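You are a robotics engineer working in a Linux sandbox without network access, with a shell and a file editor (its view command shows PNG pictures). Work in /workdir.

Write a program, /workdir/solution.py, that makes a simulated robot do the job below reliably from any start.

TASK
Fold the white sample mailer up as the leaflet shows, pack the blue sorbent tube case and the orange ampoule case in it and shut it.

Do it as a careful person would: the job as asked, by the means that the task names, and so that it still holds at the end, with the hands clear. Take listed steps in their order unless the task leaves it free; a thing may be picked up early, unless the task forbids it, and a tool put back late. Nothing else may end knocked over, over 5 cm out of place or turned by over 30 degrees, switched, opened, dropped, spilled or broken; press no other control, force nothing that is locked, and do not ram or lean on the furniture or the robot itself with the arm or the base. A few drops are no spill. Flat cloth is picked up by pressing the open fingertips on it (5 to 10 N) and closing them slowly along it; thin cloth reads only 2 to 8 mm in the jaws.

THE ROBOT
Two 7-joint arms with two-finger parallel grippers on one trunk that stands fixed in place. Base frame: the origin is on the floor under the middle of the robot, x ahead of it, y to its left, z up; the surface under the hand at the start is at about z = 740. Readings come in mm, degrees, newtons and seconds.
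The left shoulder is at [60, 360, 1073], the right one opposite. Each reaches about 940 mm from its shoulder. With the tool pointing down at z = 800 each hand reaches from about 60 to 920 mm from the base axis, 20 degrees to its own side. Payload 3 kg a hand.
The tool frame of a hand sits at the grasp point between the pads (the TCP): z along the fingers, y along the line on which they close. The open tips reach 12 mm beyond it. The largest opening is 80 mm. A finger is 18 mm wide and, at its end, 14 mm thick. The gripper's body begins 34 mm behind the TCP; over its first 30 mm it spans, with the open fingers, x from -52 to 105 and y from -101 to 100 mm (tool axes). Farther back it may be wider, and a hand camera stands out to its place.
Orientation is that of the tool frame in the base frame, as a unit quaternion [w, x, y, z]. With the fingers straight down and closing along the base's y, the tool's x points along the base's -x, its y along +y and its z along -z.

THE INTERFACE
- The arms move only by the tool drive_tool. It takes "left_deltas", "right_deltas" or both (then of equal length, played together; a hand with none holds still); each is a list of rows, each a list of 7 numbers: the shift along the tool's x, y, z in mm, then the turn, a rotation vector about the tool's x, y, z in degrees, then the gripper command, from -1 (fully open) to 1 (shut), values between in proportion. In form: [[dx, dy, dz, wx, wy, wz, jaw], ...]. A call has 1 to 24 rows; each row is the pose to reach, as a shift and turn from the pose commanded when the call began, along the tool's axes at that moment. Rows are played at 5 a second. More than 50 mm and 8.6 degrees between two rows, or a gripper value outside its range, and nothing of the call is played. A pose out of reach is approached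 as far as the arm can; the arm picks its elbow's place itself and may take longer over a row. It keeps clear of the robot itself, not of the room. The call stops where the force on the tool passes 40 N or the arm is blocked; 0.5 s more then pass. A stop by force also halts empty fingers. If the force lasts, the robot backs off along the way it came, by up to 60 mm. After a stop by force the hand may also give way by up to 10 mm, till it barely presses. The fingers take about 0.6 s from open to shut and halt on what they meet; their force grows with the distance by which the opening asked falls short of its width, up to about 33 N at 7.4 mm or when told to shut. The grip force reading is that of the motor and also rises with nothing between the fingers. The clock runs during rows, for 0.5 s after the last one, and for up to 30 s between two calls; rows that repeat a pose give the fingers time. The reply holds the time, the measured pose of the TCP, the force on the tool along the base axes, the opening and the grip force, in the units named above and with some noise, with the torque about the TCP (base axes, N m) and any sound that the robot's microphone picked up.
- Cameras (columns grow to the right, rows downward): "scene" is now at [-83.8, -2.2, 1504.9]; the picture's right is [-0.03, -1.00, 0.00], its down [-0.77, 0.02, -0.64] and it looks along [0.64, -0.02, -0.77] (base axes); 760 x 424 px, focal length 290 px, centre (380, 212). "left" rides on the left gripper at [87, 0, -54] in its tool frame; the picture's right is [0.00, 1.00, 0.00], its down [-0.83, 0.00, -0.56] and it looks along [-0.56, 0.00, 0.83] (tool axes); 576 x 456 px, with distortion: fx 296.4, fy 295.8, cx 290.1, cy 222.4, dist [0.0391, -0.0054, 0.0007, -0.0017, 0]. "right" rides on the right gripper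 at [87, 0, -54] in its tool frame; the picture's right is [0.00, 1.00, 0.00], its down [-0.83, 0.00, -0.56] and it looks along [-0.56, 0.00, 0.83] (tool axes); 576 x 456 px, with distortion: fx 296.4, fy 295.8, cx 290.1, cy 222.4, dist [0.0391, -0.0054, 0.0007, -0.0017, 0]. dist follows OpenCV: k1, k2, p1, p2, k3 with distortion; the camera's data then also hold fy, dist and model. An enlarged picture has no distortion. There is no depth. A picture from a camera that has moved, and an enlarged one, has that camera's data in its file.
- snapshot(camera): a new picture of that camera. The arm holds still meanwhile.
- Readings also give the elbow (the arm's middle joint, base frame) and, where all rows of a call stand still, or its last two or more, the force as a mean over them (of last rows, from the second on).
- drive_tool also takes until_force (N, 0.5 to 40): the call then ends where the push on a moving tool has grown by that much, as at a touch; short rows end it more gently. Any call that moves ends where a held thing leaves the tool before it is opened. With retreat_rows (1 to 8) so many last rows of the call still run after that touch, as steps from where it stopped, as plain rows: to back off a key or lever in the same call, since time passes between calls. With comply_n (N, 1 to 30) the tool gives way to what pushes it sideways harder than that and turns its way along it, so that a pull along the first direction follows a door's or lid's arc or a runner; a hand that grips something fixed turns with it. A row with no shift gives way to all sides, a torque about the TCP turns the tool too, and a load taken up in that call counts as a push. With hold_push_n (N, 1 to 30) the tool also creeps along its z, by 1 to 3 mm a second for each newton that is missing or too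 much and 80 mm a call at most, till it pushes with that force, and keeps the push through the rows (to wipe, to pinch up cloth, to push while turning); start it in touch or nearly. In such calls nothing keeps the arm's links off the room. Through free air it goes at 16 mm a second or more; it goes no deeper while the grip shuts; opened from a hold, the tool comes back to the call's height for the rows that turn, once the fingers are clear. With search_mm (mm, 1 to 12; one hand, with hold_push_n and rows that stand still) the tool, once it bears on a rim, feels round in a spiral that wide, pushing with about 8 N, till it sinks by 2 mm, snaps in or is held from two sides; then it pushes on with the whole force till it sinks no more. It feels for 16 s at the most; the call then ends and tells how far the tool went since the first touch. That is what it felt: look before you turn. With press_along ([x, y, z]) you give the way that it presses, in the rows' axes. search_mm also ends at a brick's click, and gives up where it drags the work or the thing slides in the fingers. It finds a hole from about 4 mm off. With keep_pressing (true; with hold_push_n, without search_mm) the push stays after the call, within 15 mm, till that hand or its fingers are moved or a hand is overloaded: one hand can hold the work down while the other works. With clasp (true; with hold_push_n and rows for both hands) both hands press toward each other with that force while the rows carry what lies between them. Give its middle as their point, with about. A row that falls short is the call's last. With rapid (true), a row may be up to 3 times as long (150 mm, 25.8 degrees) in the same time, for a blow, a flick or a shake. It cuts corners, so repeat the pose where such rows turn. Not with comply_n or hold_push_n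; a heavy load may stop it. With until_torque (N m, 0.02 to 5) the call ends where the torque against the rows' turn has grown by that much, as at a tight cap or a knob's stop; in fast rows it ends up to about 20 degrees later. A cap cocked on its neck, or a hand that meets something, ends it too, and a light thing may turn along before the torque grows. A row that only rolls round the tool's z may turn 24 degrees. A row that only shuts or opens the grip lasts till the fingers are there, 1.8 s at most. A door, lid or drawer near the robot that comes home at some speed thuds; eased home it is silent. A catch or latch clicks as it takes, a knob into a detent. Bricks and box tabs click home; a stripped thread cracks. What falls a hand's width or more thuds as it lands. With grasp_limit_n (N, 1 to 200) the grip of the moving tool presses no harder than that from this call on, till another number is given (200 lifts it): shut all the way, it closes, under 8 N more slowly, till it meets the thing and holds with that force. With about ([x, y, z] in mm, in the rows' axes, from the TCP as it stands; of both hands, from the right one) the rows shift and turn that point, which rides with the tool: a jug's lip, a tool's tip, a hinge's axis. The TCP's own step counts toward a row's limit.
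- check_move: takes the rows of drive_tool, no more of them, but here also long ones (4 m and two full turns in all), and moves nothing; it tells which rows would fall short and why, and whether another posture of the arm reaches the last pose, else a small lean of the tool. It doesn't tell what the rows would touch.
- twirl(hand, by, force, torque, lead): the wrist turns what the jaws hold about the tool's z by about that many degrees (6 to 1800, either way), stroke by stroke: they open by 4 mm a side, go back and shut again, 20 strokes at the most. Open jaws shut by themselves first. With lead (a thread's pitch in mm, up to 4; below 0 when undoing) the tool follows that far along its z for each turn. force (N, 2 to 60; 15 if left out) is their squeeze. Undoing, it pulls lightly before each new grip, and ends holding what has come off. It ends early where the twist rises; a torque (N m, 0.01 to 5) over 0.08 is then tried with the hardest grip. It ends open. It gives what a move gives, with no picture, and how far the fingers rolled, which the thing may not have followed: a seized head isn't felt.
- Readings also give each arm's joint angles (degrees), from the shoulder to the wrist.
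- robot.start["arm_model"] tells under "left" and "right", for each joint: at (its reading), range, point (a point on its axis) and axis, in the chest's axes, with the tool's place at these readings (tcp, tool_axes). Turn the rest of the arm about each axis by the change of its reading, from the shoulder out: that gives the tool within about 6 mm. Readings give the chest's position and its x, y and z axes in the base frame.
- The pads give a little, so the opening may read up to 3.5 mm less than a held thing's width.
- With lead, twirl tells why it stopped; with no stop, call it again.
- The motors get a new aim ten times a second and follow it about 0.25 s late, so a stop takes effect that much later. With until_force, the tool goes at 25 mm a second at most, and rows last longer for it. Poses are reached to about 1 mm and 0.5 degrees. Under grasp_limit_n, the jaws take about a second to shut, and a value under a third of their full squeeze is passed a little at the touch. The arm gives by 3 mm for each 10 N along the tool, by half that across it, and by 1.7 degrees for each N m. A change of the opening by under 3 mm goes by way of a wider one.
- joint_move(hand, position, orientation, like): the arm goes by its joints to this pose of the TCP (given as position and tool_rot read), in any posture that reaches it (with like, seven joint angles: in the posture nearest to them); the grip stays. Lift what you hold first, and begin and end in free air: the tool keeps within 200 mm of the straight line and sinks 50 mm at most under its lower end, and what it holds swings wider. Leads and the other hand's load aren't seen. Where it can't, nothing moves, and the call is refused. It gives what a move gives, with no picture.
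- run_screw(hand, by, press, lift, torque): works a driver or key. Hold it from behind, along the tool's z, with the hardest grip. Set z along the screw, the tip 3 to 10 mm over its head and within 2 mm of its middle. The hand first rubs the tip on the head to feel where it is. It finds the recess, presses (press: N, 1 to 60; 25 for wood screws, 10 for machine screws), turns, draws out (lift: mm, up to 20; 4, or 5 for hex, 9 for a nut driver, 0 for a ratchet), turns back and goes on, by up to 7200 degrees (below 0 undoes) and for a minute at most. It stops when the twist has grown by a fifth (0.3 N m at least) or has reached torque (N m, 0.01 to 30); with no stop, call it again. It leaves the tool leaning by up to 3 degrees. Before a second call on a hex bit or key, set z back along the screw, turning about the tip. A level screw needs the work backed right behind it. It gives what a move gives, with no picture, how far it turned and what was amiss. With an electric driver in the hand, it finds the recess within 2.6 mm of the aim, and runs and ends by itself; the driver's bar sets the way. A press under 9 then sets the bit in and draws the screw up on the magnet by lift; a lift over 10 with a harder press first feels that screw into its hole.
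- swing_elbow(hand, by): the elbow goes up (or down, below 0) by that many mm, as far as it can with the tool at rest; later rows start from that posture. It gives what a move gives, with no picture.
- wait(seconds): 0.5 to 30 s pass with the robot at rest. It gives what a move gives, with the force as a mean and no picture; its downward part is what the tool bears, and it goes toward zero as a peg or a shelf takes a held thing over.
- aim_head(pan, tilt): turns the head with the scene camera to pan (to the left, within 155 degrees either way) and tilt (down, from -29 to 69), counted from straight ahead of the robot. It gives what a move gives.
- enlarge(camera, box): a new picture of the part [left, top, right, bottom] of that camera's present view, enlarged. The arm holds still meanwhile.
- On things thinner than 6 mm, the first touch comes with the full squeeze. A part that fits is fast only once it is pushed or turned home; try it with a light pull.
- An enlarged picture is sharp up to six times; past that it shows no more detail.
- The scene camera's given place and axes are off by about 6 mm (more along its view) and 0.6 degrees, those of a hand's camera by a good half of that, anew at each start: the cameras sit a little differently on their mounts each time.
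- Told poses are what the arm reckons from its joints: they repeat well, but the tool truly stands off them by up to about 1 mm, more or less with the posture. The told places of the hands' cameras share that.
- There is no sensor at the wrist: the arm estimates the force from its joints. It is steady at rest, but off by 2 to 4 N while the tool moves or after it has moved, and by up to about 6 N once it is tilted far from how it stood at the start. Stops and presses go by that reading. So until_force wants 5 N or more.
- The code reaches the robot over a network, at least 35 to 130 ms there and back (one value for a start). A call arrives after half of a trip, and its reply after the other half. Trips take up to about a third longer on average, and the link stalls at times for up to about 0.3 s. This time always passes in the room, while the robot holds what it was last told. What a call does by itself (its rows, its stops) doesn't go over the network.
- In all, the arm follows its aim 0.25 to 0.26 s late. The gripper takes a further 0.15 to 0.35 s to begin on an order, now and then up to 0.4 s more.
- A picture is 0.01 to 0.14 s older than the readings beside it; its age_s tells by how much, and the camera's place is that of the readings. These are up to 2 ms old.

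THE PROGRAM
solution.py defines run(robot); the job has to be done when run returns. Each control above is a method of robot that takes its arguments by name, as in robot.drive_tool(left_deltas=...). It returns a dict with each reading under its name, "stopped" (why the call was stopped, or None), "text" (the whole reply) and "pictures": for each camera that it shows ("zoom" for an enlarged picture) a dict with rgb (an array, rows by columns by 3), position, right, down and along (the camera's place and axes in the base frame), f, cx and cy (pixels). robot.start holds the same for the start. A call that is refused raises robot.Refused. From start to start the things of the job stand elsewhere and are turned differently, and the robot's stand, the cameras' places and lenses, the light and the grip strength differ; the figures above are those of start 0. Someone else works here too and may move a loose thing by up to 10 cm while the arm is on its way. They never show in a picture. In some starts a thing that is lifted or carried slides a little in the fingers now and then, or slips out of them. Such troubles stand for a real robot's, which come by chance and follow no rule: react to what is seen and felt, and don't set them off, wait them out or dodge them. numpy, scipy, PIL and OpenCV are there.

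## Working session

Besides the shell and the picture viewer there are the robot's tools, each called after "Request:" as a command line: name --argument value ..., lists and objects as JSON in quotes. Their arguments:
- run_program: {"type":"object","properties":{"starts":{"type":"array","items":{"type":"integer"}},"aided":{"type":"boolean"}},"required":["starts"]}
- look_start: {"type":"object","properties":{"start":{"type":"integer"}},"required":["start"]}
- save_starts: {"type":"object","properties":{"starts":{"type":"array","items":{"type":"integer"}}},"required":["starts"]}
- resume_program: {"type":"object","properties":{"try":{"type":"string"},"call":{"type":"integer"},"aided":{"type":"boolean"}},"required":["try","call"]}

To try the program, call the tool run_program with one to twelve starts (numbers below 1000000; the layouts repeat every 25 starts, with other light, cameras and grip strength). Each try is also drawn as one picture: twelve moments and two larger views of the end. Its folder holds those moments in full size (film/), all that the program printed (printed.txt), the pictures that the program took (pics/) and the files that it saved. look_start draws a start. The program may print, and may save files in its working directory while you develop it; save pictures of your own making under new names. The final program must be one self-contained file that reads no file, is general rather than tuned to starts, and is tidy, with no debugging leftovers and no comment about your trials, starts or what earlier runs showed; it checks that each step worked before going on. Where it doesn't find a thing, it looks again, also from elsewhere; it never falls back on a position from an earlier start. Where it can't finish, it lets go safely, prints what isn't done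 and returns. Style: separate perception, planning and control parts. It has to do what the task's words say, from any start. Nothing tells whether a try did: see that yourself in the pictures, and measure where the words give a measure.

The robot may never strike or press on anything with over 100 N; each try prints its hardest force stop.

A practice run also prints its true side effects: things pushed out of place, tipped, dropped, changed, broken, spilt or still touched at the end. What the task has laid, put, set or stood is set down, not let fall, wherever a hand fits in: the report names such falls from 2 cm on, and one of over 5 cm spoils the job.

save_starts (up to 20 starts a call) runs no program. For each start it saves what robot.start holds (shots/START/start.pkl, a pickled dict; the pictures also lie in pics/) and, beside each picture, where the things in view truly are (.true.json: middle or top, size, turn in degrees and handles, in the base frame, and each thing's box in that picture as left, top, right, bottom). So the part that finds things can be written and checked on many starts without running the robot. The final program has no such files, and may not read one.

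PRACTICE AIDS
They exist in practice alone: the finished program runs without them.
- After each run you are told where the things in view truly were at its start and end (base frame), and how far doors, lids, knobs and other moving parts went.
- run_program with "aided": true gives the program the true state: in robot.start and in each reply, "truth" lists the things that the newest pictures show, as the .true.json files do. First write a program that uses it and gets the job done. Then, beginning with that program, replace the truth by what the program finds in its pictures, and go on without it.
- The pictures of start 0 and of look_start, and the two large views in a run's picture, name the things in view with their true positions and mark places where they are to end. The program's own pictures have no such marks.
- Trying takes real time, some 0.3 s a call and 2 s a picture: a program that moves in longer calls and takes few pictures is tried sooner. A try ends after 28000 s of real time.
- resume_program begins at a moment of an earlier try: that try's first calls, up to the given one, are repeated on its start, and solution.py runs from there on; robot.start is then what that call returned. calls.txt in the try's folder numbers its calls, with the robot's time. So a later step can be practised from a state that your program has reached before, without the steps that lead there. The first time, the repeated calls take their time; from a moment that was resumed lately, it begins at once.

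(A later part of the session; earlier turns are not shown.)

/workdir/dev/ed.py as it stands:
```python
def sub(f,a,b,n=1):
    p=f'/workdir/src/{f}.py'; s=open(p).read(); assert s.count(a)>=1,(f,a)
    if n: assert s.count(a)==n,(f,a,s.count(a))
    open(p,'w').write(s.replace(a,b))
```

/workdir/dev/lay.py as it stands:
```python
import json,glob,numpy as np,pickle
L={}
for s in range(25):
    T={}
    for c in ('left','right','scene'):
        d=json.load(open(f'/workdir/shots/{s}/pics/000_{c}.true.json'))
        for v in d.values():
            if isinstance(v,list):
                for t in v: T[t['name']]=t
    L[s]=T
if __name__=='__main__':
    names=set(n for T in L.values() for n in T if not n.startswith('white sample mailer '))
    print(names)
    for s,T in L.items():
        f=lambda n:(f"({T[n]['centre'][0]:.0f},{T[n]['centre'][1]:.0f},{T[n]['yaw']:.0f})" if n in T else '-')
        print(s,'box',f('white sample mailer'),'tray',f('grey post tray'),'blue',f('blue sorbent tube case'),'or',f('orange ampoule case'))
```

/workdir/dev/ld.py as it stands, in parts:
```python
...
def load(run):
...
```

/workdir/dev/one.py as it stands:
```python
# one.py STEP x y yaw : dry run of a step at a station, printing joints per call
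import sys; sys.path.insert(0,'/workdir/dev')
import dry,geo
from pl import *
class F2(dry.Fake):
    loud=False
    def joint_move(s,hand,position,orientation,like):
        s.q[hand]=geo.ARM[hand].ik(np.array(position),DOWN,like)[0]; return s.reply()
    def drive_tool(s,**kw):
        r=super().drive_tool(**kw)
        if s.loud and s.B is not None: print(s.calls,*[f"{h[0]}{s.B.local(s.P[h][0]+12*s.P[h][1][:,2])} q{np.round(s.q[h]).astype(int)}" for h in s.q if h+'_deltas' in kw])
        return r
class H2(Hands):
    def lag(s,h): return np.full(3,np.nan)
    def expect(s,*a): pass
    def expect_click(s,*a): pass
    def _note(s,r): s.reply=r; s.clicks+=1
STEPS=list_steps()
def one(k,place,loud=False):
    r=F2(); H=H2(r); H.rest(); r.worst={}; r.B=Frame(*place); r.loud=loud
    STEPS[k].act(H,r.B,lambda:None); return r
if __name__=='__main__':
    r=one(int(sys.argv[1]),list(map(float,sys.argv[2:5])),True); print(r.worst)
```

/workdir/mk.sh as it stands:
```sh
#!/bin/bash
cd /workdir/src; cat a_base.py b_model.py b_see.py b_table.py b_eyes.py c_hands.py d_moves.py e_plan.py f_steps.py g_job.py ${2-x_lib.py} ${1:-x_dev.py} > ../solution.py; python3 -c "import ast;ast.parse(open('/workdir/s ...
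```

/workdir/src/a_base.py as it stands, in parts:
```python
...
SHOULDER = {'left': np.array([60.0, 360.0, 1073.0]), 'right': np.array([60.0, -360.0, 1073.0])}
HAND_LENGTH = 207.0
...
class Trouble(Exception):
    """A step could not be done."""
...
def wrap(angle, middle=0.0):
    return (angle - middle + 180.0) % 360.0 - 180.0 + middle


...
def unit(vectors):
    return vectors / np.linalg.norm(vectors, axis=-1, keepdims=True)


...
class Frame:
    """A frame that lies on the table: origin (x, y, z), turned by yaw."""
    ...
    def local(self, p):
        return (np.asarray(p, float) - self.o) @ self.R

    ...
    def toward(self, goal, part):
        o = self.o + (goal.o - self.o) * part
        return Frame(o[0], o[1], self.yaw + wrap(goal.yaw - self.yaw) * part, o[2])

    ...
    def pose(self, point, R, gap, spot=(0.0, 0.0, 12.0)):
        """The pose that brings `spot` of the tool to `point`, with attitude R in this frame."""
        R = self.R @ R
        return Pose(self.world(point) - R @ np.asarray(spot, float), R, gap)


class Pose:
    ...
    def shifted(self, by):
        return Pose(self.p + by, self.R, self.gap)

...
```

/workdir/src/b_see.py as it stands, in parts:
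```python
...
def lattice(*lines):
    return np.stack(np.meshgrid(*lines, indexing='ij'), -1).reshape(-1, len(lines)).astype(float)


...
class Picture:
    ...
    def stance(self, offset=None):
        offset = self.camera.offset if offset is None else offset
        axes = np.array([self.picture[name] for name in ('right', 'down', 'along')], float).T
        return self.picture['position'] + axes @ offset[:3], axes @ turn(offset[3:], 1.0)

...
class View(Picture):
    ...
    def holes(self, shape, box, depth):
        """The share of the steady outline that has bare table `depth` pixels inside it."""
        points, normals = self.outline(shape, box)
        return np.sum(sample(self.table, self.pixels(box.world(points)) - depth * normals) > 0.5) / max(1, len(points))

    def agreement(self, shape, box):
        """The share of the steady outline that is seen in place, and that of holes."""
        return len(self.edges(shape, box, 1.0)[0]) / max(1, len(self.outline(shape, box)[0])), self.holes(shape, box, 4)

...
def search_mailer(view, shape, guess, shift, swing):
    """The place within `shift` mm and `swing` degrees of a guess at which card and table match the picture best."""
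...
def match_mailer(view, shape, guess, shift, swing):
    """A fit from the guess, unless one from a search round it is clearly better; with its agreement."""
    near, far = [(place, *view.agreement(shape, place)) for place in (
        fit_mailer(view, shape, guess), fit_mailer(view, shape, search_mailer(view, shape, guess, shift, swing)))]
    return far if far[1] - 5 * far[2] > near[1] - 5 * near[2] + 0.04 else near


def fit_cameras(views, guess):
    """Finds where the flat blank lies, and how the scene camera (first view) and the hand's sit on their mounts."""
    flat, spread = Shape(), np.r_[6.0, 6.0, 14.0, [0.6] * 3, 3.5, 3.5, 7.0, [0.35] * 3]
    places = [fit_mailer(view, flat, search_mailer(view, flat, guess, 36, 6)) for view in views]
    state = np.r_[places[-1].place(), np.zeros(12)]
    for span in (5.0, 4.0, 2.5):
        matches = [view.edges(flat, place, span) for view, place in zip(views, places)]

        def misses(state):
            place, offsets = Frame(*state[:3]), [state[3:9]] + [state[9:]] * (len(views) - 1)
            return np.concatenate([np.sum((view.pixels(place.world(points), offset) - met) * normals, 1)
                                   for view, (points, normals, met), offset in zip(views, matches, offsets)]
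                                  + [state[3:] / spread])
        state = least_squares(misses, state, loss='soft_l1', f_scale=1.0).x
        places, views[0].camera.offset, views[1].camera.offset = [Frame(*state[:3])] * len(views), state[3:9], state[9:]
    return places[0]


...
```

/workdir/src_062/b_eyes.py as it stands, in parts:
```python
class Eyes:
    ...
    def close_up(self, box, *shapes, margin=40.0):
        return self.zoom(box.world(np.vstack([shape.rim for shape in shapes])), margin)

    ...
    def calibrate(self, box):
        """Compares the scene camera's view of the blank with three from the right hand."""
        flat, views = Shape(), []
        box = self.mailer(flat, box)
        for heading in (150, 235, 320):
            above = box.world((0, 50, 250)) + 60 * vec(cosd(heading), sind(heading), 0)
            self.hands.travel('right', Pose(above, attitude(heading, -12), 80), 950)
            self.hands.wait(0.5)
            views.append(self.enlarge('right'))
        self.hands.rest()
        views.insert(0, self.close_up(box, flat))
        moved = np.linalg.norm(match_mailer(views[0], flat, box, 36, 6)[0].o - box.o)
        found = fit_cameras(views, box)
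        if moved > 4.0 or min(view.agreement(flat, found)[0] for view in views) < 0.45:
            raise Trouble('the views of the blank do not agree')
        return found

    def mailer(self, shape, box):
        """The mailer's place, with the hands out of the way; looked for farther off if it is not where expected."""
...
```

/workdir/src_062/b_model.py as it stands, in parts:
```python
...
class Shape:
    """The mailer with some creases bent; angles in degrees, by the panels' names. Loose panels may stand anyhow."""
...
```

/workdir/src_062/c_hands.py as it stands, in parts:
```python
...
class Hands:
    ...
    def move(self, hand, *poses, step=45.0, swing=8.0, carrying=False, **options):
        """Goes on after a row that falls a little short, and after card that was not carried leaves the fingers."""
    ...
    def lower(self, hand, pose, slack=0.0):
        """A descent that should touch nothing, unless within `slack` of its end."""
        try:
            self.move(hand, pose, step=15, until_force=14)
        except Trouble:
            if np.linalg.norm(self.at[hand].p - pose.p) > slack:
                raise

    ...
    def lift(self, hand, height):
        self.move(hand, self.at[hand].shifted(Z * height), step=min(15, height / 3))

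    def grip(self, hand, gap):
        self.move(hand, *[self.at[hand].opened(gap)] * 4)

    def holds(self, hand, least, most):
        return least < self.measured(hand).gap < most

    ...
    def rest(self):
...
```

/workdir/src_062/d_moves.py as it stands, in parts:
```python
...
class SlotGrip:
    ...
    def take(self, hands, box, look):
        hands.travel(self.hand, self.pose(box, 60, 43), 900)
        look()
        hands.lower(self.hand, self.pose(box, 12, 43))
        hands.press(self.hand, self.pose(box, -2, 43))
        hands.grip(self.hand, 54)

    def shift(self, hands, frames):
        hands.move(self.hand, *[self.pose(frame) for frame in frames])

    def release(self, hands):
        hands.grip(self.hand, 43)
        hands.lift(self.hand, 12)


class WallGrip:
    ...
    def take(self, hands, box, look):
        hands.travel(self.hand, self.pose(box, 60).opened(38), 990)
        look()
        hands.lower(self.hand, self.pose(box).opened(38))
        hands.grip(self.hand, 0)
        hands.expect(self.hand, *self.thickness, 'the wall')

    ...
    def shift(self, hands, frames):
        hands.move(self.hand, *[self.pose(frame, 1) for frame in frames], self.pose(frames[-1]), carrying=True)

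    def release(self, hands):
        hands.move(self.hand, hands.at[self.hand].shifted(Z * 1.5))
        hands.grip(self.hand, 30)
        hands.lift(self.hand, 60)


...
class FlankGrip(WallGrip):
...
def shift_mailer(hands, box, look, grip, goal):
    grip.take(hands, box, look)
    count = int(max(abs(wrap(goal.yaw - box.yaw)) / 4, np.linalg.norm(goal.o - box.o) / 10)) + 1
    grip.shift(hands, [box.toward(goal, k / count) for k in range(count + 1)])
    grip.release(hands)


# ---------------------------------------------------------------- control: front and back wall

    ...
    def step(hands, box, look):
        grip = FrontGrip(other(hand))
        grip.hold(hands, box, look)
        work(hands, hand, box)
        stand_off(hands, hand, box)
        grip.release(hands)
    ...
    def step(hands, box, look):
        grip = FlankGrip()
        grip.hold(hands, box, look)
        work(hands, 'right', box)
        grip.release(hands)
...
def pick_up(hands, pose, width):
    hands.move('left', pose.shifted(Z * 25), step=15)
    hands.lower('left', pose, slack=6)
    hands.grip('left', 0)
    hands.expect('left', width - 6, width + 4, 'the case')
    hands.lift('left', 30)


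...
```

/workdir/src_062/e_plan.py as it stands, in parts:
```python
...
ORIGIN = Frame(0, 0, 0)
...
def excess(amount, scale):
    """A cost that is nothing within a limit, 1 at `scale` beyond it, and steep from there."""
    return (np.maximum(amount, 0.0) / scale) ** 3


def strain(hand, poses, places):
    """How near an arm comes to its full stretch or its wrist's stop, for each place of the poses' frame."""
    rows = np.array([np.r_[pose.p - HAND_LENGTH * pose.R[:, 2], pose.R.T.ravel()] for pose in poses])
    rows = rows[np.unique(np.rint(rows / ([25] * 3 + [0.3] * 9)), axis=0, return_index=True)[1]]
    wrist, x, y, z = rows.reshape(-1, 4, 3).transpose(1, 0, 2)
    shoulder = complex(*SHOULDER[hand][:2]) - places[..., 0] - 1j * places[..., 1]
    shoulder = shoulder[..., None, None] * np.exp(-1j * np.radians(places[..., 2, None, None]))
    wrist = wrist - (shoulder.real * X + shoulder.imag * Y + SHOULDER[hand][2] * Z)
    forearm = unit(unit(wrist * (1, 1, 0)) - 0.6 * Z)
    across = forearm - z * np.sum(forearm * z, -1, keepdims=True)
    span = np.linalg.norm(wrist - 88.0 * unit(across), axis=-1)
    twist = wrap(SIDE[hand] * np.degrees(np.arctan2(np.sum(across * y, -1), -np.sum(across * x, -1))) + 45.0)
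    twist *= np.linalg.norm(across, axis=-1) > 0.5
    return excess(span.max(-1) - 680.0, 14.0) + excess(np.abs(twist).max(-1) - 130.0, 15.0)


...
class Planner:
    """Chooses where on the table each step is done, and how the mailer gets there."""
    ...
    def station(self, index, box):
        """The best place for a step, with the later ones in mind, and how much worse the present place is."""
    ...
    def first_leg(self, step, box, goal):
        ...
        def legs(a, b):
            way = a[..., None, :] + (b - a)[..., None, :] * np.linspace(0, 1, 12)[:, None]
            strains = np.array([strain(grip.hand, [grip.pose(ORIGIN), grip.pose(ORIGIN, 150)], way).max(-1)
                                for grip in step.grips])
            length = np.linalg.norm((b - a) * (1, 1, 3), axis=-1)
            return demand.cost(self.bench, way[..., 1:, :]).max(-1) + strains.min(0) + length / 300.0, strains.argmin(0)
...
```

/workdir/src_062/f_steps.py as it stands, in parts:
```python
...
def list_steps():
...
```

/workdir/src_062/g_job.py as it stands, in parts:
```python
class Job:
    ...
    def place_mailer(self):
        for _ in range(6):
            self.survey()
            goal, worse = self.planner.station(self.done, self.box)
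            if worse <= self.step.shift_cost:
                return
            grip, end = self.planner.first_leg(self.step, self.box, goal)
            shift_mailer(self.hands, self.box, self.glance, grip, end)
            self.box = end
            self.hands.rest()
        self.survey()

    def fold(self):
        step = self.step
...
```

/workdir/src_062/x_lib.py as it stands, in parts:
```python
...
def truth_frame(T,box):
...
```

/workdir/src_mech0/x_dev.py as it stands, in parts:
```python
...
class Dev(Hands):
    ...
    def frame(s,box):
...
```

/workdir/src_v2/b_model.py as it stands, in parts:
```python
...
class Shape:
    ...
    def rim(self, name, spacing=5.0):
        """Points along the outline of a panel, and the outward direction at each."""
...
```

```bash
cd /workdir && nproc && cat > dev/t6.py <<'E'
# dry IK of slot grips over places; features vs joint margins
import sys; sys.path.insert(0,'/workdir/dev')
from one import *
from multiprocessing import Pool
class F3(F2):
    def check(s,D): s.Q.append(s.q[next(iter(D))].copy())
def f(a):
    k,gi,place=a; r=F3(); r.Q=[]; H=H2(r); H.rest(); r.worst={}; r.Q=[]; B=Frame(*place); g=STEPS[k].grips[gi]
    g.take(H,B,lambda:None); w=r.worst[g.hand[0]+':joint']
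    p=g.pose(B); wr=p.p-HAND_LENGTH*p.R[:,2]-SHOULDER[g.hand]; away=unit(wr*(1,1,0))
    return k,gi,place,float(strain(g.hand,[g.pose(ORIGIN),g.pose(ORIGIN,150)],np.array([place]))[0]),w[0],r.Q[-1],np.hypot(*wr[:2]),p.R[:,2]@away,p.R[:,2]@np.cross(Z,away)
if __name__=='__main__':
    rng=np.random.default_rng(0); A=[]
    while len(A)<600:
        pl=(rng.uniform(420,760),rng.uniform(-400,-60),rng.uniform(-230,-50)); gi=rng.integers(8); g=STEPS[0].grips[gi]
        if strain(g.hand,[g.pose(ORIGIN),g.pose(ORIGIN,150)],np.array([pl]))[0]<1: A.append((0,gi,pl))
    R=Pool().map(f,A); pickle.dump(R,open('/tmp/t6.pkl','wb'))
    for r in sorted(R,key=lambda r:r[4])[:70]: print(r[1],np.round(r[2]),f's{r[3]:.1f} m{r[4]:.0f}',np.round(r[5]).astype(int),f'd{r[6]:.0f} fw{r[7]:.2f} sd{r[8]:.2f}')
E
time python3 dev/t6.py
```

```text
2
0 [ 479. -291. -146.] s0.0 m-308 [ 113   97  -68  146  158   93 -207] d382 fw0.57 sd0.30
2 [ 622. -285. -160.] s0.0 m-285 [ 114   97  -62  150  158   85 -207] d356 fw0.60 sd0.23
2 [ 453. -166. -147.] s0.0 m-267 [  20   39   -4  172  -12  -31 -187] d221 fw0.63 sd0.15
2 [ 579. -147. -148.] s0.0 m-263 [ 133   97  -60  151  158   79 -207] d345 fw0.62 sd0.17
2 [ 467.  -86. -142.] s0.0 m-230 [  32   39   -3  165   -7  -31 -182] d272 fw0.64 sd0.08
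2 [ 581. -326. -166.] s0.0 m-164 [ 146  -45 -152  158   -1  -31 -207] d308 fw0.61 sd0.20
2 [ 453. -339. -184.] s0.0 m-144 [   5   16    2  165 -162   41   -1] d177 fw0.62 sd-0.18
2 [ 563.  -73. -147.] s0.0 m-135 [  29   41   -1  149   -5  -31 -180] d359 fw0.64 sd0.05
2 [ 553. -388. -169.] s0.0 m-103 [  72  -80 -124  149 -153   35 -121] d285 fw0.58 sd0.27
5 [ 422. -141.  -57.] s0.0 m-96 [  53   43   -1  142   -6  -31 -179] d398 fw0.64 sd-0.05
6 [ 498. -107. -228.] s0.0 m-75 [  48   44   -2  138   -3  -31 -178] d420 fw0.64 sd-0.02
0 [ 432.  -68. -132.] s0.0 m-66 [  34   44    0  136  -13  -31 -181] d427 fw0.63 sd0.13
0 [ 539. -397. -174.] s0.0 m-59 [  -8   45    1  135  -13  -31 -180] d434 fw0.63 sd0.12
0 [ 537. -251. -158.] s0.0 m-51 [   9   45    0  133  -12  -31 -180] d443 fw0.63 sd0.12
2 [ 436. -218. -189.] s0.0 m-47 [  36   18    0  159 -134   38   -3] d236 fw0.36 sd-0.54
2 [ 558. -104. -151.] s0.0 m-46 [ -12   33   31  137 -162   25  -30] d339 fw0.64 sd0.03
2 [ 461. -346. -204.] s0.0 m-41 [  16   18    0  160 -138   38   -2] d226 fw0.40 sd-0.51
0 [ 504. -126. -149.] s0.0 m-41 [  28   46   -1  131   -6  -31 -178] d455 fw0.64 sd0.04
2 [ 566. -207. -166.] s0.0 m-26 [  -5   27   19  142 -162   28  -16] d309 fw0.64 sd-0.06
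5 [ 465. -129.  -84.] s0.9 m-26 [ 44  36   0 122 112  26  33] d467 fw0.43 sd-0.48
2 [ 717. -305. -157.] s0.0 m-25 [ -14   46    5  130  -32  -31 -182] d455 fw0.57 sd0.29
2 [ 426. -344. -133.] s0.0 m-24 [-20  18   0 160 110  39   3] d260 fw0.10 sd0.64
1 [ 421. -389.  -52.] s0.0 m-19 [  19   18    0  159 -107   39   -4] d267 fw0.06 sd-0.64
5 [ 439. -205.  -91.] s0.7 m-17 [ 51  40   0 114 103  26  42] d516 fw0.42 sd-0.49
2 [ 517.  -74. -152.] s0.0 m-17 [  12   27   18  140 -162   28  -17] d320 fw0.64 sd-0.08
0 [ 504.  -84. -134.] s0.0 m-16 [  25   47    3  126  -20  -31 -179] d477 fw0.62 sd0.18
2 [ 420. -236. -121.] s0.0 m-15 [ -1  18   0 159 117  39   4] d257 fw0.17 sd0.62
0 [ 436. -248. -167.] s0.0 m-14 [ -10   31   21  136 -162   25  -22] d345 fw0.64 sd-0.05
0 [ 590. -315. -171.] s0.0 m-14 [   4   47   -1  125   -7  -31 -178] d485 fw0.64 sd0.05
0 [ 565. -188. -162.] s0.0 m-12 [  21   48   -2  125   -1  -31 -177] d487 fw0.64 sd-0.01
0 [ 589. -287. -167.] s0.0 m-11 [   7   48    0  125   -8  -31 -178] d488 fw0.64 sd0.06
2 [ 483. -385. -171.] s0.0 m-11 [  66  -70 -128  158 -162   33 -109] d214 fw0.58 sd0.28
2 [ 732. -158. -170.] s0.0 m-11 [  26   48   -5  126   10  -31 -177] d484 fw0.63 sd-0.11
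5 [ 561. -138.  -50.] s0.0 m-11 [  40   48    0  125  -11  -31 -178] d488 fw0.64 sd-0.09
0 [ 567. -205. -149.] s0.0 m-10 [  11   48    2  125  -19  -31 -179] d485 fw0.62 sd0.16
2 [ 480. -171. -165.] s0.0 m-9 [  20   20    7  154 -162   35   -6] d245 fw0.61 sd-0.19
0 [ 589. -341. -160.] s0.0 m-6 [  -7   48    4  125  -25  -31 -179] d485 fw0.61 sd0.21
2 [ 502. -142. -121.] s0.2 m-6 [ 16  24   0 145 125  33  14] d330 fw0.38 sd0.52
0 [ 580. -211. -160.] s0.0 m-6 [  15   48   -1  124   -7  -31 -178] d494 fw0.64 sd0.05
3 [ 425. -362. -201.] s0.0 m-4 [  0  23   0 148  18  49   4] d409 fw-0.61 sd0.20
2 [ 439. -319. -132.] s0.0 m-4 [-14  18   0 159 114  39   4] d263 fw0.15 sd0.62
2 [ 549.  -94. -114.] s0.1 m-3 [ 19  29   0 134 113  31  24] d406 fw0.35 sd0.54
5 [ 620. -213.  -83.] s0.7 m-3 [41 54  0 89 80 26 66] d640 fw0.42 sd-0.49
2 [ 437. -309. -218.] s0.0 m2 [  29   19    0  158 -109   39   -5] d276 fw0.10 sd-0.63
0 [ 606. -274. -121.] s0.3 m2 [ 13  40   0 114  98  28  43] d524 fw0.38 sd0.52
7 [ 455. -108. -102.] s0.2 m2 [ 54  46   0 103  87  28  53] d584 fw0.37 sd-0.53
5 [ 627. -248.  -86.] s0.5 m2 [41 59  0 80 71 29 73] d676 fw0.40 sd-0.50
2 [ 434. -107. -161.] s0.0 m2 [  37   20    4  155 -155   35   -5] d247 fw0.56 sd-0.31
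2 [ 709. -121. -121.] s0.3 m2 [ 14  42   0 111  96  28  45] d538 fw0.38 sd0.52
5 [ 534. -180.  -90.] s0.1 m2 [ 42  45   0 105  88  29  51] d573 fw0.35 sd-0.54
2 [ 486.  -70. -109.] s0.1 m2 [ 24  26   0 141 118  32  18] d363 fw0.34 sd0.54
2 [ 737. -107. -160.] s0.0 m2 [  22   49   -2  122   -1  -31 -177] d503 fw0.64 sd-0.01
6 [ 643.  -71. -218.] s0.0 m3 [  36   49   -1  122   -5  -30 -177] d505 fw0.64 sd-0.03
0 [ 646. -325. -126.] s0.3 m3 [  8  44   0 107  92  28  49] d559 fw0.38 sd0.52
0 [ 612. -338. -177.] s0.0 m3 [   3   49   -2  122   -3  -30 -177] d505 fw0.64 sd0.01
5 [ 578. -324.  -94.] s0.4 m3 [47 64  0 72 64 32 80] d707 fw0.39 sd-0.51
0 [ 587. -390. -157.] s0.0 m3 [ -18   49    7  123  -38  -30 -179] d487 fw0.56 sd0.31
0 [ 614. -379. -129.] s0.1 m3 [  2  40   0 114  96  29  43] d527 fw0.35 sd0.54
7 [581. -90. -92.] s0.2 m3 [44 56  0 86 74 30 68] d660 fw0.37 sd-0.52
2 [ 681.  -63. -134.] s0.0 m3 [   4   49    7  123  -38  -30 -178] d488 fw0.56 sd0.31
0 [ 748. -395. -135.] s0.5 m3 [ 1 56  0 85 75 28 70] d659 fw0.41 sd0.50
2 [ 723. -120. -144.] s0.0 m4 [   3   49    6  122  -32  -29 -178] d497 fw0.59 sd0.26
5 [ 466. -294. -101.] s0.1 m4 [51 51  0 94 79 30 61] d627 fw0.35 sd-0.54
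5 [ 569. -151.  -58.] s0.0 m4 [  32   49    4  120  -26  -29 -177] d509 fw0.61 sd-0.20
3 [ 434. -336. -214.] s0.0 m4 [  4  23   0 146  32  49   8] d413 fw-0.54 sd0.35
7 [ 544. -229. -103.] s0.2 m5 [52 69  0 62 58 36 84] d734 fw0.36 sd-0.53
0 [ 564. -297. -117.] s0.0 m5 [ 11  35   0 123  99  31  35] d483 fw0.31 sd0.56
0 [ 549.  -84. -162.] s0.0 m5 [  38   50   -6  119   14  -28 -177] d515 fw0.63 sd-0.14
2 [ 438.  -61. -154.] s0.0 m5 [  36   22    6  150 -159   33   -8] d270 fw0.60 sd-0.24
7 [ 646. -131.  -93.] s0.2 m5 [42 70  0 61 57 36 85] d737 fw0.36 sd-0.53
real	0m39.238s
user	1m15.590s
sys	0m0.104s
```

```bash
cd /workdir && cp -r src src_063a && python3 - <<'E'
exec(open('/workdir/dev/ed.py').read())
sub('e_plan','''    """How near an arm comes to its full stretch or its wrist's stop, for each place of the poses' frame."""''','''    """How near an arm comes to its full stretch or its wrist's stops, for each place of the poses' frame."""''')
sub('e_plan','''    forearm = unit(unit(wrist * (1, 1, 0)) - 0.6 * Z)
''','''    away = unit(wrist * (1, 1, 0))
    forearm = unit(away - 0.6 * Z)
''')
sub('e_plan','''    return excess(span.max(-1) - 680.0, 14.0) + excess(np.abs(twist).max(-1) - 130.0, 15.0)
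''','''    cramp = 310.0 + 360.0 * np.clip(np.sum(z * away, -1), 0.0, 0.65) - np.sum(wrist * away, -1)
    return (excess(span.max(-1) - 680.0, 14.0) + excess(np.abs(twist).max(-1) - 130.0, 15.0)
            + wary * excess(cramp.max(-1), 25.0))
''')
sub('e_plan','def strain(hand, poses, places):','def strain(hand, poses, places, wary=False):')
E
cat > dev/t7.py <<'E'
import sys; sys.path.insert(0,'/workdir/dev')
from pl import *
R=pickle.load(open('/tmp/t6.pkl','rb')); S=list_steps(); out=[]
for r in R:
    g=S[0].grips[r[1]]; out.append((strain(g.hand,[g.pose(ORIGIN),g.pose(ORIGIN,150)],np.array([r[2]]),True)[0],r))
print(sum(s<1 for s,r in out))
for s,r in sorted([o for o in out if o[0]<1.5],key=lambda o:o[1][4])[:20]: print(r[1],np.round(r[2]),f's{s:.1f} m{r[4]:.0f}',np.round(r[5]).astype(int),f'd{r[6]:.0f} fw{r[7]:.2f} sd{r[8]:.2f}')
P=Planner(S,None)
for k,st in enumerate(S):
    pl=st.station[None]+lattice([-80,0,80],[0],[0])
    print(st.name,[(h,strain(h,p,pl).round(1).tolist(),strain(h,p,pl,True).round(1).tolist()) for h,p in P.demands[k].poses.items()])
pl=lattice(range(400,800,20),range(-450,0,20),range(-240,-40,10))
for k in (0,1,6):
    m=np.array([strain(g.hand,[g.pose(ORIGIN),g.pose(ORIGIN,150)],pl,True) for g in S[k].grips]).min(0); print(k,(m>1).mean(),(m>5).mean(),pl[m>1][::max(1,(m>1).sum()//8)].tolist())
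E
python3 dev/t7.py
```

```text
509
5 [ 465. -129.  -84.] s0.9 m-26 [ 44  36   0 122 112  26  33] d467 fw0.43 sd-0.48
5 [ 439. -205.  -91.] s0.7 m-17 [ 51  40   0 114 103  26  42] d516 fw0.42 sd-0.49
3 [ 425. -362. -201.] s0.0 m-4 [  0  23   0 148  18  49   4] d409 fw-0.61 sd0.20
5 [ 620. -213.  -83.] s0.7 m-3 [41 54  0 89 80 26 66] d640 fw0.42 sd-0.49
0 [ 606. -274. -121.] s0.3 m2 [ 13  40   0 114  98  28  43] d524 fw0.38 sd0.52
7 [ 455. -108. -102.] s0.2 m2 [ 54  46   0 103  87  28  53] d584 fw0.37 sd-0.53
5 [ 627. -248.  -86.] s0.5 m2 [41 59  0 80 71 29 73] d676 fw0.40 sd-0.50
2 [ 709. -121. -121.] s0.3 m2 [ 14  42   0 111  96  28  45] d538 fw0.38 sd0.52
5 [ 534. -180.  -90.] s0.1 m2 [ 42  45   0 105  88  29  51] d573 fw0.35 sd-0.54
0 [ 646. -325. -126.] s0.3 m3 [  8  44   0 107  92  28  49] d559 fw0.38 sd0.52
5 [ 578. -324.  -94.] s0.4 m3 [47 64  0 72 64 32 80] d707 fw0.39 sd-0.51
0 [ 587. -390. -157.] s1.2 m3 [ -18   49    7  123  -38  -30 -179] d487 fw0.56 sd0.31
0 [ 614. -379. -129.] s0.1 m3 [  2  40   0 114  96  29  43] d527 fw0.35 sd0.54
7 [581. -90. -92.] s0.2 m3 [44 56  0 86 74 30 68] d660 fw0.37 sd-0.52
2 [ 681.  -63. -134.] s0.9 m3 [   4   49    7  123  -38  -30 -178] d488 fw0.56 sd0.31
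0 [ 748. -395. -135.] s0.5 m3 [ 1 56  0 85 75 28 70] d659 fw0.41 sd0.50
2 [ 723. -120. -144.] s0.9 m4 [   3   49    6  122  -32  -29 -178] d497 fw0.59 sd0.26
5 [ 466. -294. -101.] s0.1 m4 [51 51  0 94 79 30 61] d627 fw0.35 sd-0.54
5 [ 569. -151.  -58.] s0.5 m4 [  32   49    4  120  -26  -29 -177] d509 fw0.61 sd-0.20
3 [ 434. -336. -214.] s0.0 m4 [  4  23   0 146  32  49   8] d413 fw-0.54 sd0.35
front wall [('left', [0.0, 0.0, 27.9], [0.0, 0.0, 27.9]), ('right', [0.0, 0.0, 0.0], [0.0, 0.0, 0.0])]
back wall [('left', [0.0, 0.0, 44.4], [0.0, 0.0, 44.4]), ('right', [3.0, 2.0, 1.4], [3.0, 2.0, 1.4])]
left ears [('left', [0.0, 0.0, 0.0], [0.0, 0.0, 0.0]), ('right', [0.0, 0.0, 0.0], [0.0, 0.0, 0.0])]
right ears [('left', [0.0, 0.0, 0.0], [0.0, 0.0, 0.0]), ('right', [0.0, 0.0, 0.0], [241.8, 27.8, 0.0])]
right side wall [('left', [0.0, 0.0, 0.0], [0.0, 0.0, 0.0]), ('right', [0.0, 0.0, 0.0], [23.7, 0.0, 0.0])]
left side wall [('left', [0.0, 0.0, 6.0], [0.0, 0.0, 6.0]), ('right', [0.0, 0.0, 0.0], [0.0, 0.0, 0.0])]
left wing [('left', [0.0, 0.0, 24.0], [0.0, 0.0, 24.0]), ('right', [0.0, 0.0, 0.0], [0.0, 0.0, 0.0])]
right wing [('left', [0.0, 0.0, 0.0], [0.0, 0.0, 0.0]), ('right', [0.0, 0.0, 6.6], [0.0, 0.0, 6.6])]
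tuck flap [('left', [0.0, 0.0, 0.0], [0.0, 0.0, 0.0]), ('right', [0.0, 0.0, 15.3], [0.0, 0.0, 15.3])]
blue case [('left', [0.0, 0.0, 0.0], [0.0, 0.0, 0.0])]
orange case [('left', [0.0, 0.0, 0.0], [0.0, 0.0, 0.0])]
lid [('left', [0.0, 0.0, 0.0], [0.0, 0.0, 0.0]), ('right', [0.0, 0.0, 17.3], [0.0, 0.0, 17.3])]
0 0.005108695652173913 0.0002173913043478261 [[720.0, -30.0, -120.0], [740.0, -10.0, -120.0], [760.0, -50.0, -240.0], [760.0, -10.0, -240.0], [780.0, -390.0, -150.0], [780.0, -250.0, -140.0], [780.0, -90.0, -240.0], [780.0, -70.0, -60.0], [780.0, -30.0, -130.0], [780.0, -10.0, -120.0]]
1 0.035108695652173914 0.02043478260869565 [[400.0, -450.0, -110.0], [400.0, -330.0, -80.0], [720.0, -90.0, -220.0], [740.0, -10.0, -240.0], [760.0, -110.0, -220.0], [780.0, -390.0, -230.0], [780.0, -210.0, -240.0], [780.0, -110.0, -240.0], [780.0, -10.0, -230.0]]
6 0.5076086956521739 0.4498913043478261 [[400.0, -450.0, -240.0], [460.0, -10.0, -100.0], [540.0, -310.0, -230.0], [600.0, -370.0, -50.0], [640.0, -190.0, -220.0], [680.0, -130.0, -230.0], [720.0, -210.0, -220.0], [760.0, -310.0, -210.0], [780.0, -10.0, -200.0]]
```

```bash
cd /workdir && python3 - <<'E'
exec(open('/workdir/dev/ed.py').read())
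sub('e_plan','''    """How near an arm comes to its full stretch or its wrist's stops, for each place of the poses' frame."""''','''    """How near an arm comes to its full stretch or its wrist's stop, for each place of the poses' frame.

    Where there is a choice, a wary count keeps farther from the stop, and from a hand bent up near the shoulder."""''')
sub('e_plan','''    return (excess(span.max(-1) - 680.0, 14.0) + excess(np.abs(twist).max(-1) - 130.0, 15.0)
            + wary * excess(cramp.max(-1), 25.0))
''','''    return (excess(span.max(-1) - 680.0, 14.0) + excess(np.abs(twist).max(-1) - 130.0 + 10.0 * wary, 15.0)
            + wary * excess(cramp.max(-1), 25.0))
''')
sub('e_plan','''[grip.pose(ORIGIN), grip.pose(ORIGIN, 150)], way).max(-1)''','''[grip.pose(ORIGIN), grip.pose(ORIGIN, 150)], way, True).max(-1)''')
sub('d_moves','''    grip.shift(hands, [box.toward(goal, k / count) for k in range(count + 1)])
    grip.release(hands)
''','''    try:
        grip.shift(hands, [box.toward(goal, k / count) for k in range(count + 1)])
    finally:
        grip.release(hands)
''')
sub('g_job','''            shift_mailer(self.hands, self.box, self.glance, grip, end)
''','''            try:
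                shift_mailer(self.hands, self.box, self.glance, grip, end)
            except OutOfReach:
                self.step.grips = [each for each in self.step.grips if each is not grip] or [grip]
                raise
''')
sub('d_moves','''    hands.move('left', pose.shifted(Z * 25), step=15)
    hands.lower('left', pose, slack=6)
    hands.grip('left', 0)
''','''    """A grip that is too wide has caught the tray's rim as well, and is taken again above the rim."""
    hands.move('left', pose.shifted(Z * 25), step=15)
    hands.lower('left', pose, slack=6)
    hands.grip('left', 0)
    if hands.holds('left', width + 1.0, pose.gap):
        hands.grip('left', width + 10)
        hands.lift('left', 4.5)
        hands.grip('left', 0)
''')
sub('b_eyes','''        flat, views = Shape(), []
        box = self.mailer(flat, box)
''','''        flat, views = Shape(), []
        view = self.close_up(box, flat)
        box = match_mailer(view, flat, box, 16, 6)[0]
        if view.holes(flat, box, 14) > 0.15:
            raise Trouble('the blank is not seen')
''')
sub('b_see','''    for span in (5.0, 4.0, 2.5):
        matches''','''    for span in (8.0, 6.0, 4.0, 2.5):
        matches''')
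E
cat > dev/t8.py <<'E'
# calibration with extra camera errors
exec(open('/workdir/dev/ld.py').read())
rng=np.random.default_rng(1)
runs=sorted(glob.glob('/workdir/runs/062_*')+glob.glob('/workdir/runs/058_*'))
for d in runs:
    if '114' in d: continue
    D=load(d.split('/')[-1]); S=D['shots']; k=[i for i,s in enumerate(S) if s['camera']=='right'][:3]; out=d[-12:]
    for trial in range(3):
        D.pop('cams',None); e=rng.normal(size=6)*np.r_[4,4,9,.4,.4,.4]*(trial>0)
        def V(s):
            v=view(D,s)
            if s['camera']=='scene':
                eye,ax=v.stance(e); v.picture=dict(v.picture,position=eye,right=ax[:,0],down=ax[:,1],along=ax[:,2])
            return v
        flat=Shape(); b=search_mailer(V(S[1]),flat,Frame(620,-200,0),260,180); v=V(S[k[0]-1]); b=match_mailer(v,flat,b,16,6)[0]; h=v.holes(flat,b,14)
        W=[V(S[k[-1]+1])]+[V(S[i]) for i in k]; mv=np.linalg.norm(match_mailer(W[0],flat,b,36,6)[0].o-b.o); f=fit_cameras(W,b); T=truth_frame(S[k[-1]+1]['truth'],f)
        out+=f" | h{h:.2f} mv{mv:.1f} ag{min(w.agreement(flat,f)[0] for w in W):.2f} e{np.r_[T.local(f.o)[:2],wrap(f.yaw-T.yaw)]}"
    print(out,flush=True)
E
python3 dev/t7.py | head -8; time python3 dev/t8.py
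```

```text
492
3 [ 425. -362. -201.] s0.0 m-4 [  0  23   0 148  18  49   4] d409 fw-0.61 sd0.20
0 [ 587. -390. -157.] s1.2 m3 [ -18   49    7  123  -38  -30 -179] d487 fw0.56 sd0.31
2 [ 681.  -63. -134.] s0.9 m3 [   4   49    7  123  -38  -30 -178] d488 fw0.56 sd0.31
2 [ 723. -120. -144.] s0.9 m4 [   3   49    6  122  -32  -29 -178] d497 fw0.59 sd0.26
5 [ 569. -151.  -58.] s0.5 m4 [  32   49    4  120  -26  -29 -177] d509 fw0.61 sd-0.20
3 [ 434. -336. -214.] s0.0 m4 [  4  23   0 146  32  49   8] d413 fw-0.54 sd0.35
0 [ 564. -297. -117.] s0.8 m5 [ 11  35   0 123  99  31  35] d483 fw0.31 sd0.56
058_start111 | h0.00 mv0.2 ag0.89 e[-0.9 -0.3  0.1] | h0.00 mv0.2 ag0.89 e[-1.  -0.3  0. ] | h0.00 mv0.1 ag0.89 e[-1.  -0.3  0. ]
/058_start77 | h0.00 mv0.0 ag0.90 e[0.4 0.1 0. ] | h0.00 mv0.1 ag0.90 e[ 0.3  0.1 -0.1] | h0.00 mv0.1 ag0.90 e[0.4 0.1 0.1]
/058_start78 | h0.00 mv0.1 ag0.74 e[-0.8  0.3  0.1] | h0.00 mv0.1 ag0.74 e[-0.8  0.3  0.1] | h0.00 mv0.2 ag0.74 e[-0.8  0.3  0.1]
/058_start82 | h0.00 mv0.1 ag0.79 e[-0.4  0.4 -0.1] | h0.00 mv0.2 ag0.79 e[-0.3  0.4 -0.1] | h0.00 mv0.6 ag0.79 e[-0.4  0.4 -0.2]
/058_start85 | h0.00 mv0.0 ag0.92 e[ 0.2 -1.   0.1] | h0.00 mv0.0 ag0.92 e[ 0.3 -1.   0.1] | h0.00 mv0.0 ag0.92 e[ 0.2 -1.   0.1]
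/058_start86 | h0.00 mv0.1 ag0.85 e[-0.4  0.2  0.1] | h0.00 mv0.2 ag0.85 e[-0.4  0.3  0.1] | h0.01 mv0.3 ag0.85 e[-0.3  0.2  0.2]
/058_start88 | h0.00 mv0.2 ag0.84 e[0.2 0.1 0.4] | h0.00 mv0.1 ag0.84 e[0.2 0.1 0.4] | h0.00 mv0.1 ag0.84 e[0.2 0.1 0.4]
/058_start90 | h0.00 mv1.0 ag0.78 e[ 0.1  1.6 -0.1] | h0.00 mv0.1 ag0.78 e[ 0.1  1.6 -0. ] | h0.00 mv0.2 ag0.78 e[ 0.1  1.6 -0.1]
/058_start91 | h0.00 mv0.1 ag0.92 e[ 0.6 -0.2 -0. ] | h0.00 mv0.3 ag0.92 e[ 0.6 -0.2 -0. ] | h0.00 mv1.0 ag0.92 e[ 0.5 -0.2 -0.1]
/058_start93 | h0.00 mv0.4 ag0.96 e[-1.1  0.5  0.1] | h0.00 mv0.0 ag0.96 e[-1.1  0.5  0.1] | h0.01 mv0.0 ag0.96 e[-1.3  0.4 -0.1]
/058_start98 | h0.00 mv0.0 ag0.94 e[-0.   0.2 -0. ] | h0.00 mv0.1 ag0.94 e[-0.1  0.2 -0.1] | h0.00 mv0.1 ag0.94 e[0.  0.2 0. ]
/058_start99 | h0.01 mv0.0 ag0.96 e[ 0.5 -0.2 -0.1] | h0.00 mv0.1 ag0.96 e[ 0.4 -0.2 -0.2] | h0.00 mv0.0 ag0.96 e[ 0.6 -0.2 -0. ]
062_start100 | h0.00 mv0.1 ag0.89 e[-0.4  0.2 -0.2] | h0.00 mv0.1 ag0.89 e[-0.4  0.2 -0.1] | h0.00 mv5.9 ag0.89 e[-0.4  0.2 -0.1]
062_start101 | h0.00 mv0.0 ag0.93 e[ 1.1 -0.4 -0.1] | h0.01 mv0.1 ag0.93 e[ 1.1 -0.4 -0.1] | h0.00 mv0.0 ag0.93 e[ 1.  -0.4 -0.2]
062_start102 | h0.00 mv0.0 ag0.86 e[-1.  -1.1 -0.1] | h0.00 mv0.0 ag0.86 e[-0.8 -1.1  0.1] | h0.00 mv0.0 ag0.86 e[-1.  -1.1 -0.1]
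062_start104 | h0.00 mv0.1 ag0.88 e[ 0.1 -0.8 -0. ] | h0.01 mv0.0 ag0.88 e[ 0.1 -0.8  0.1] | h0.00 mv0.1 ag0.88 e[ 0.1 -0.8  0. ]
062_start105 | h0.00 mv0.2 ag0.93 e[ 0.2 -0.5  0.1] | h0.00 mv0.2 ag0.93 e[ 0.2 -0.5  0.1] | h0.00 mv0.2 ag0.93 e[ 0.2 -0.5  0.1]
062_start106 | h0.00 mv0.1 ag0.88 e[1.  0.8 0.4] | h0.00 mv0.1 ag0.88 e[1.  0.8 0.4] | h0.00 mv0.0 ag0.88 e[1.  0.8 0.4]
062_start107 | h0.00 mv0.1 ag0.71 e[-0.5  1.  -0.4] | h0.00 mv0.0 ag0.71 e[-0.4  1.  -0.3] | h0.00 mv0.1 ag0.71 e[-0.4  1.  -0.3]
062_start108 | h0.00 mv0.1 ag0.76 e[-0.5  0.6 -0.5] | h0.00 mv0.0 ag0.76 e[-0.7  0.6 -0.6] | h0.00 mv0.1 ag0.76 e[-0.4  0.6 -0.4]
062_start109 | h0.00 mv0.1 ag0.84 e[ 0.2  0.3 -0.1] | h0.00 mv0.1 ag0.84 e[ 0.2  0.3 -0. ] | h0.00 mv0.1 ag0.84 e[ 0.1  0.3 -0.1]
062_start110 | h0.00 mv0.2 ag0.90 e[0.2 0.3 0.1] | h0.00 mv0.7 ag0.90 e[0.2 0.3 0.1] | h0.00 mv0.2 ag0.90 e[0.4 0.3 0.3]
062_start112 | h0.00 mv0.1 ag0.94 e[0.5 0.1 0. ] | h0.00 mv0.1 ag0.94 e[ 0.4  0.1 -0. ] | h0.00 mv0.1 ag0.94 e[0.7 0.1 0.2]
real	5m50.998s
user	10m29.527s
sys	0m29.679s
```

```bash
cd /workdir && ./mk.sh && (time python3 dev/pl.py) 2>&1 | cut -c1-260
```

```text
0.3430349826812744
0 edge 350 [ 546. -134.  -93.] |0r>(620,-180,-190) c0 s0 |2l>(600,-180,-90) c0 s0
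1 edge 405 [ 599. -113.  -38.] |0r>(620,-180,-190) c0 s0 |2l>(600,-180,-90) c0 s0
2 edge 510 [ 743. -148.  135.] |0r>(720,-80,180) c0 s0 |2l>(600,-180,270) c0 s0
3 edge 360 [ 459. -218.  -77.] |0r>(620,-180,-190) c0 s0 |2l>(600,-180,-90) c0 s0
4 edge 400 [ 624. -329.  -76.] |0r>(620,-180,-190) c0 s0 |2l>(600,-220,-125) c0 s0 |2l>(580,-200,-90) c0 s0
5 edge 415 [ 583. -155. -101.] |0r>(611,-217,-130) c0 s0 |0r>(640,-160,-190) c0 s0 |2l>(600,-180,-90) c0 s0
6 edge 460 [ 611. -169.  -94.] |0r>(645,-256,-117) c4 s0 |0r>(660,-140,-180) c0 s0 |2l>(580,-220,-90) c0 s0
7 edge 510 [ 647. -219. -127.] |0r>(700,-120,-180) c0 s0 [1:4 e0 l1] |2r>(710,-220,-135) c0 s0 |2r>(600,-200,-90) c0 s0
8 edge 370 [ 468. -181.  -79.] |0r>(544,-240,-134) c0 s0 |0r>(620,-180,-190) c0 s0 |2l>(610,-240,-140) c0 s0 |2r>(600,-240,-90) c0 s0 |9l>(580,-140,-90) c0 s0
9 edge 470 [ 589. -195. -106.] |0r>(700,-235,-187) c0 s0 |0r>(680,-140,-180) c0 s0 |2r>(600,-240,-90) c0 s0 |9l>(580,-140,-90) c0 s0
10 edge 420 [ 654. -156.  167.] [1:1  r1] |2l>(600,-180,270) c0 s0
11 edge 425 [ 608. -311. -167.] |0r>(580,-300,-180) c0 s0 |1r>(640,-200,-170) c0 s0 |2r>(562,-434,-89) c0 s0 |2r>(520,-360,-80) c0 s0 |3r>(564,-474,-82) c0 s0 |3r>(660,-300,-100) c0 s0 |5r>(636,-444,-106) c0 s0 |5r>(500,-360,-90) c2 s0 [5:4 tr10 l3] |6l>(600,-
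12 edge 350 [ 565. -275.  -46.] |0r>(620,-180,-190) c0 s0 |2r>(620,-240,-90) c0 s0 |6l>(600,-160,-90) c0 s0
13 edge 410 [ 537. -208. -105.] |0r>(620,-180,-190) c0 s0 |2l>(600,-180,-90) c0 s0
14 edge 360 [ 552. -309. -110.] |0r>(620,-180,-190) c0 s0 |2l>(580,-220,-90) c0 s0
15 edge 410 [ 525. -219.  -87.] |0r>(620,-180,-190) c0 s0 |2l>(580,-220,-90) c0 s0
16 edge 360 [ 607. -187.  161.] |0r>(620,-180,170) c0 s0 |2r>(600,-260,270) c0 s0 |7l>(600,-160,270) c0 s0
17 edge 460 [765. -27.  90.] |0r>(754,-128,84) c0 s0 |0r>(660,-140,180) c0 s0 |2l>(600,-180,270) c0 s0
18 edge 400 [ 619. -254.  -34.] |0r>(620,-180,-190) c0 s0 |2l>(600,-180,-90) c0 s0
19 edge 450 [ 693. -111.  126.] |0r>(663,-227,180) c0 s0 |0r>(660,-140,169) c0 s0 |2l>(600,-180,270) c0 s0
20 edge 415 [ 624. -288. -122.] |0r>(640,-180,-190) c0 s0 |2l>(570,-260,-125) c0 s0 |2l>(560,-220,-90) c0 s0
21 edge 405 [ 697. -268.  148.] |0r>(620,-180,170) c0 s0 |2l>(580,-200,270) c0 s0
22 edge 355 [ 621. -141. -175.] |0r>(620,-180,-190) c0 s0 |2l>(580,-240,-125) c0 s0 |2r>(600,-240,-90) c0 s0 |9l>(580,-160,-90) c0 s0
23 edge 365 [501. -98. -86.] |0r>(620,-180,-190) c0 s0 |2l>(600,-180,-90) c0 s0
24 edge 420 [ 602. -186.  -57.] |0r>(591,-203,-108) c0 s0 |0r>(640,-160,-190) c0 s0 |2l>(600,-200,-90) c0 s0
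23.38642716407776

real	0m23.804s
user	0m22.921s
sys	0m1.044s
```

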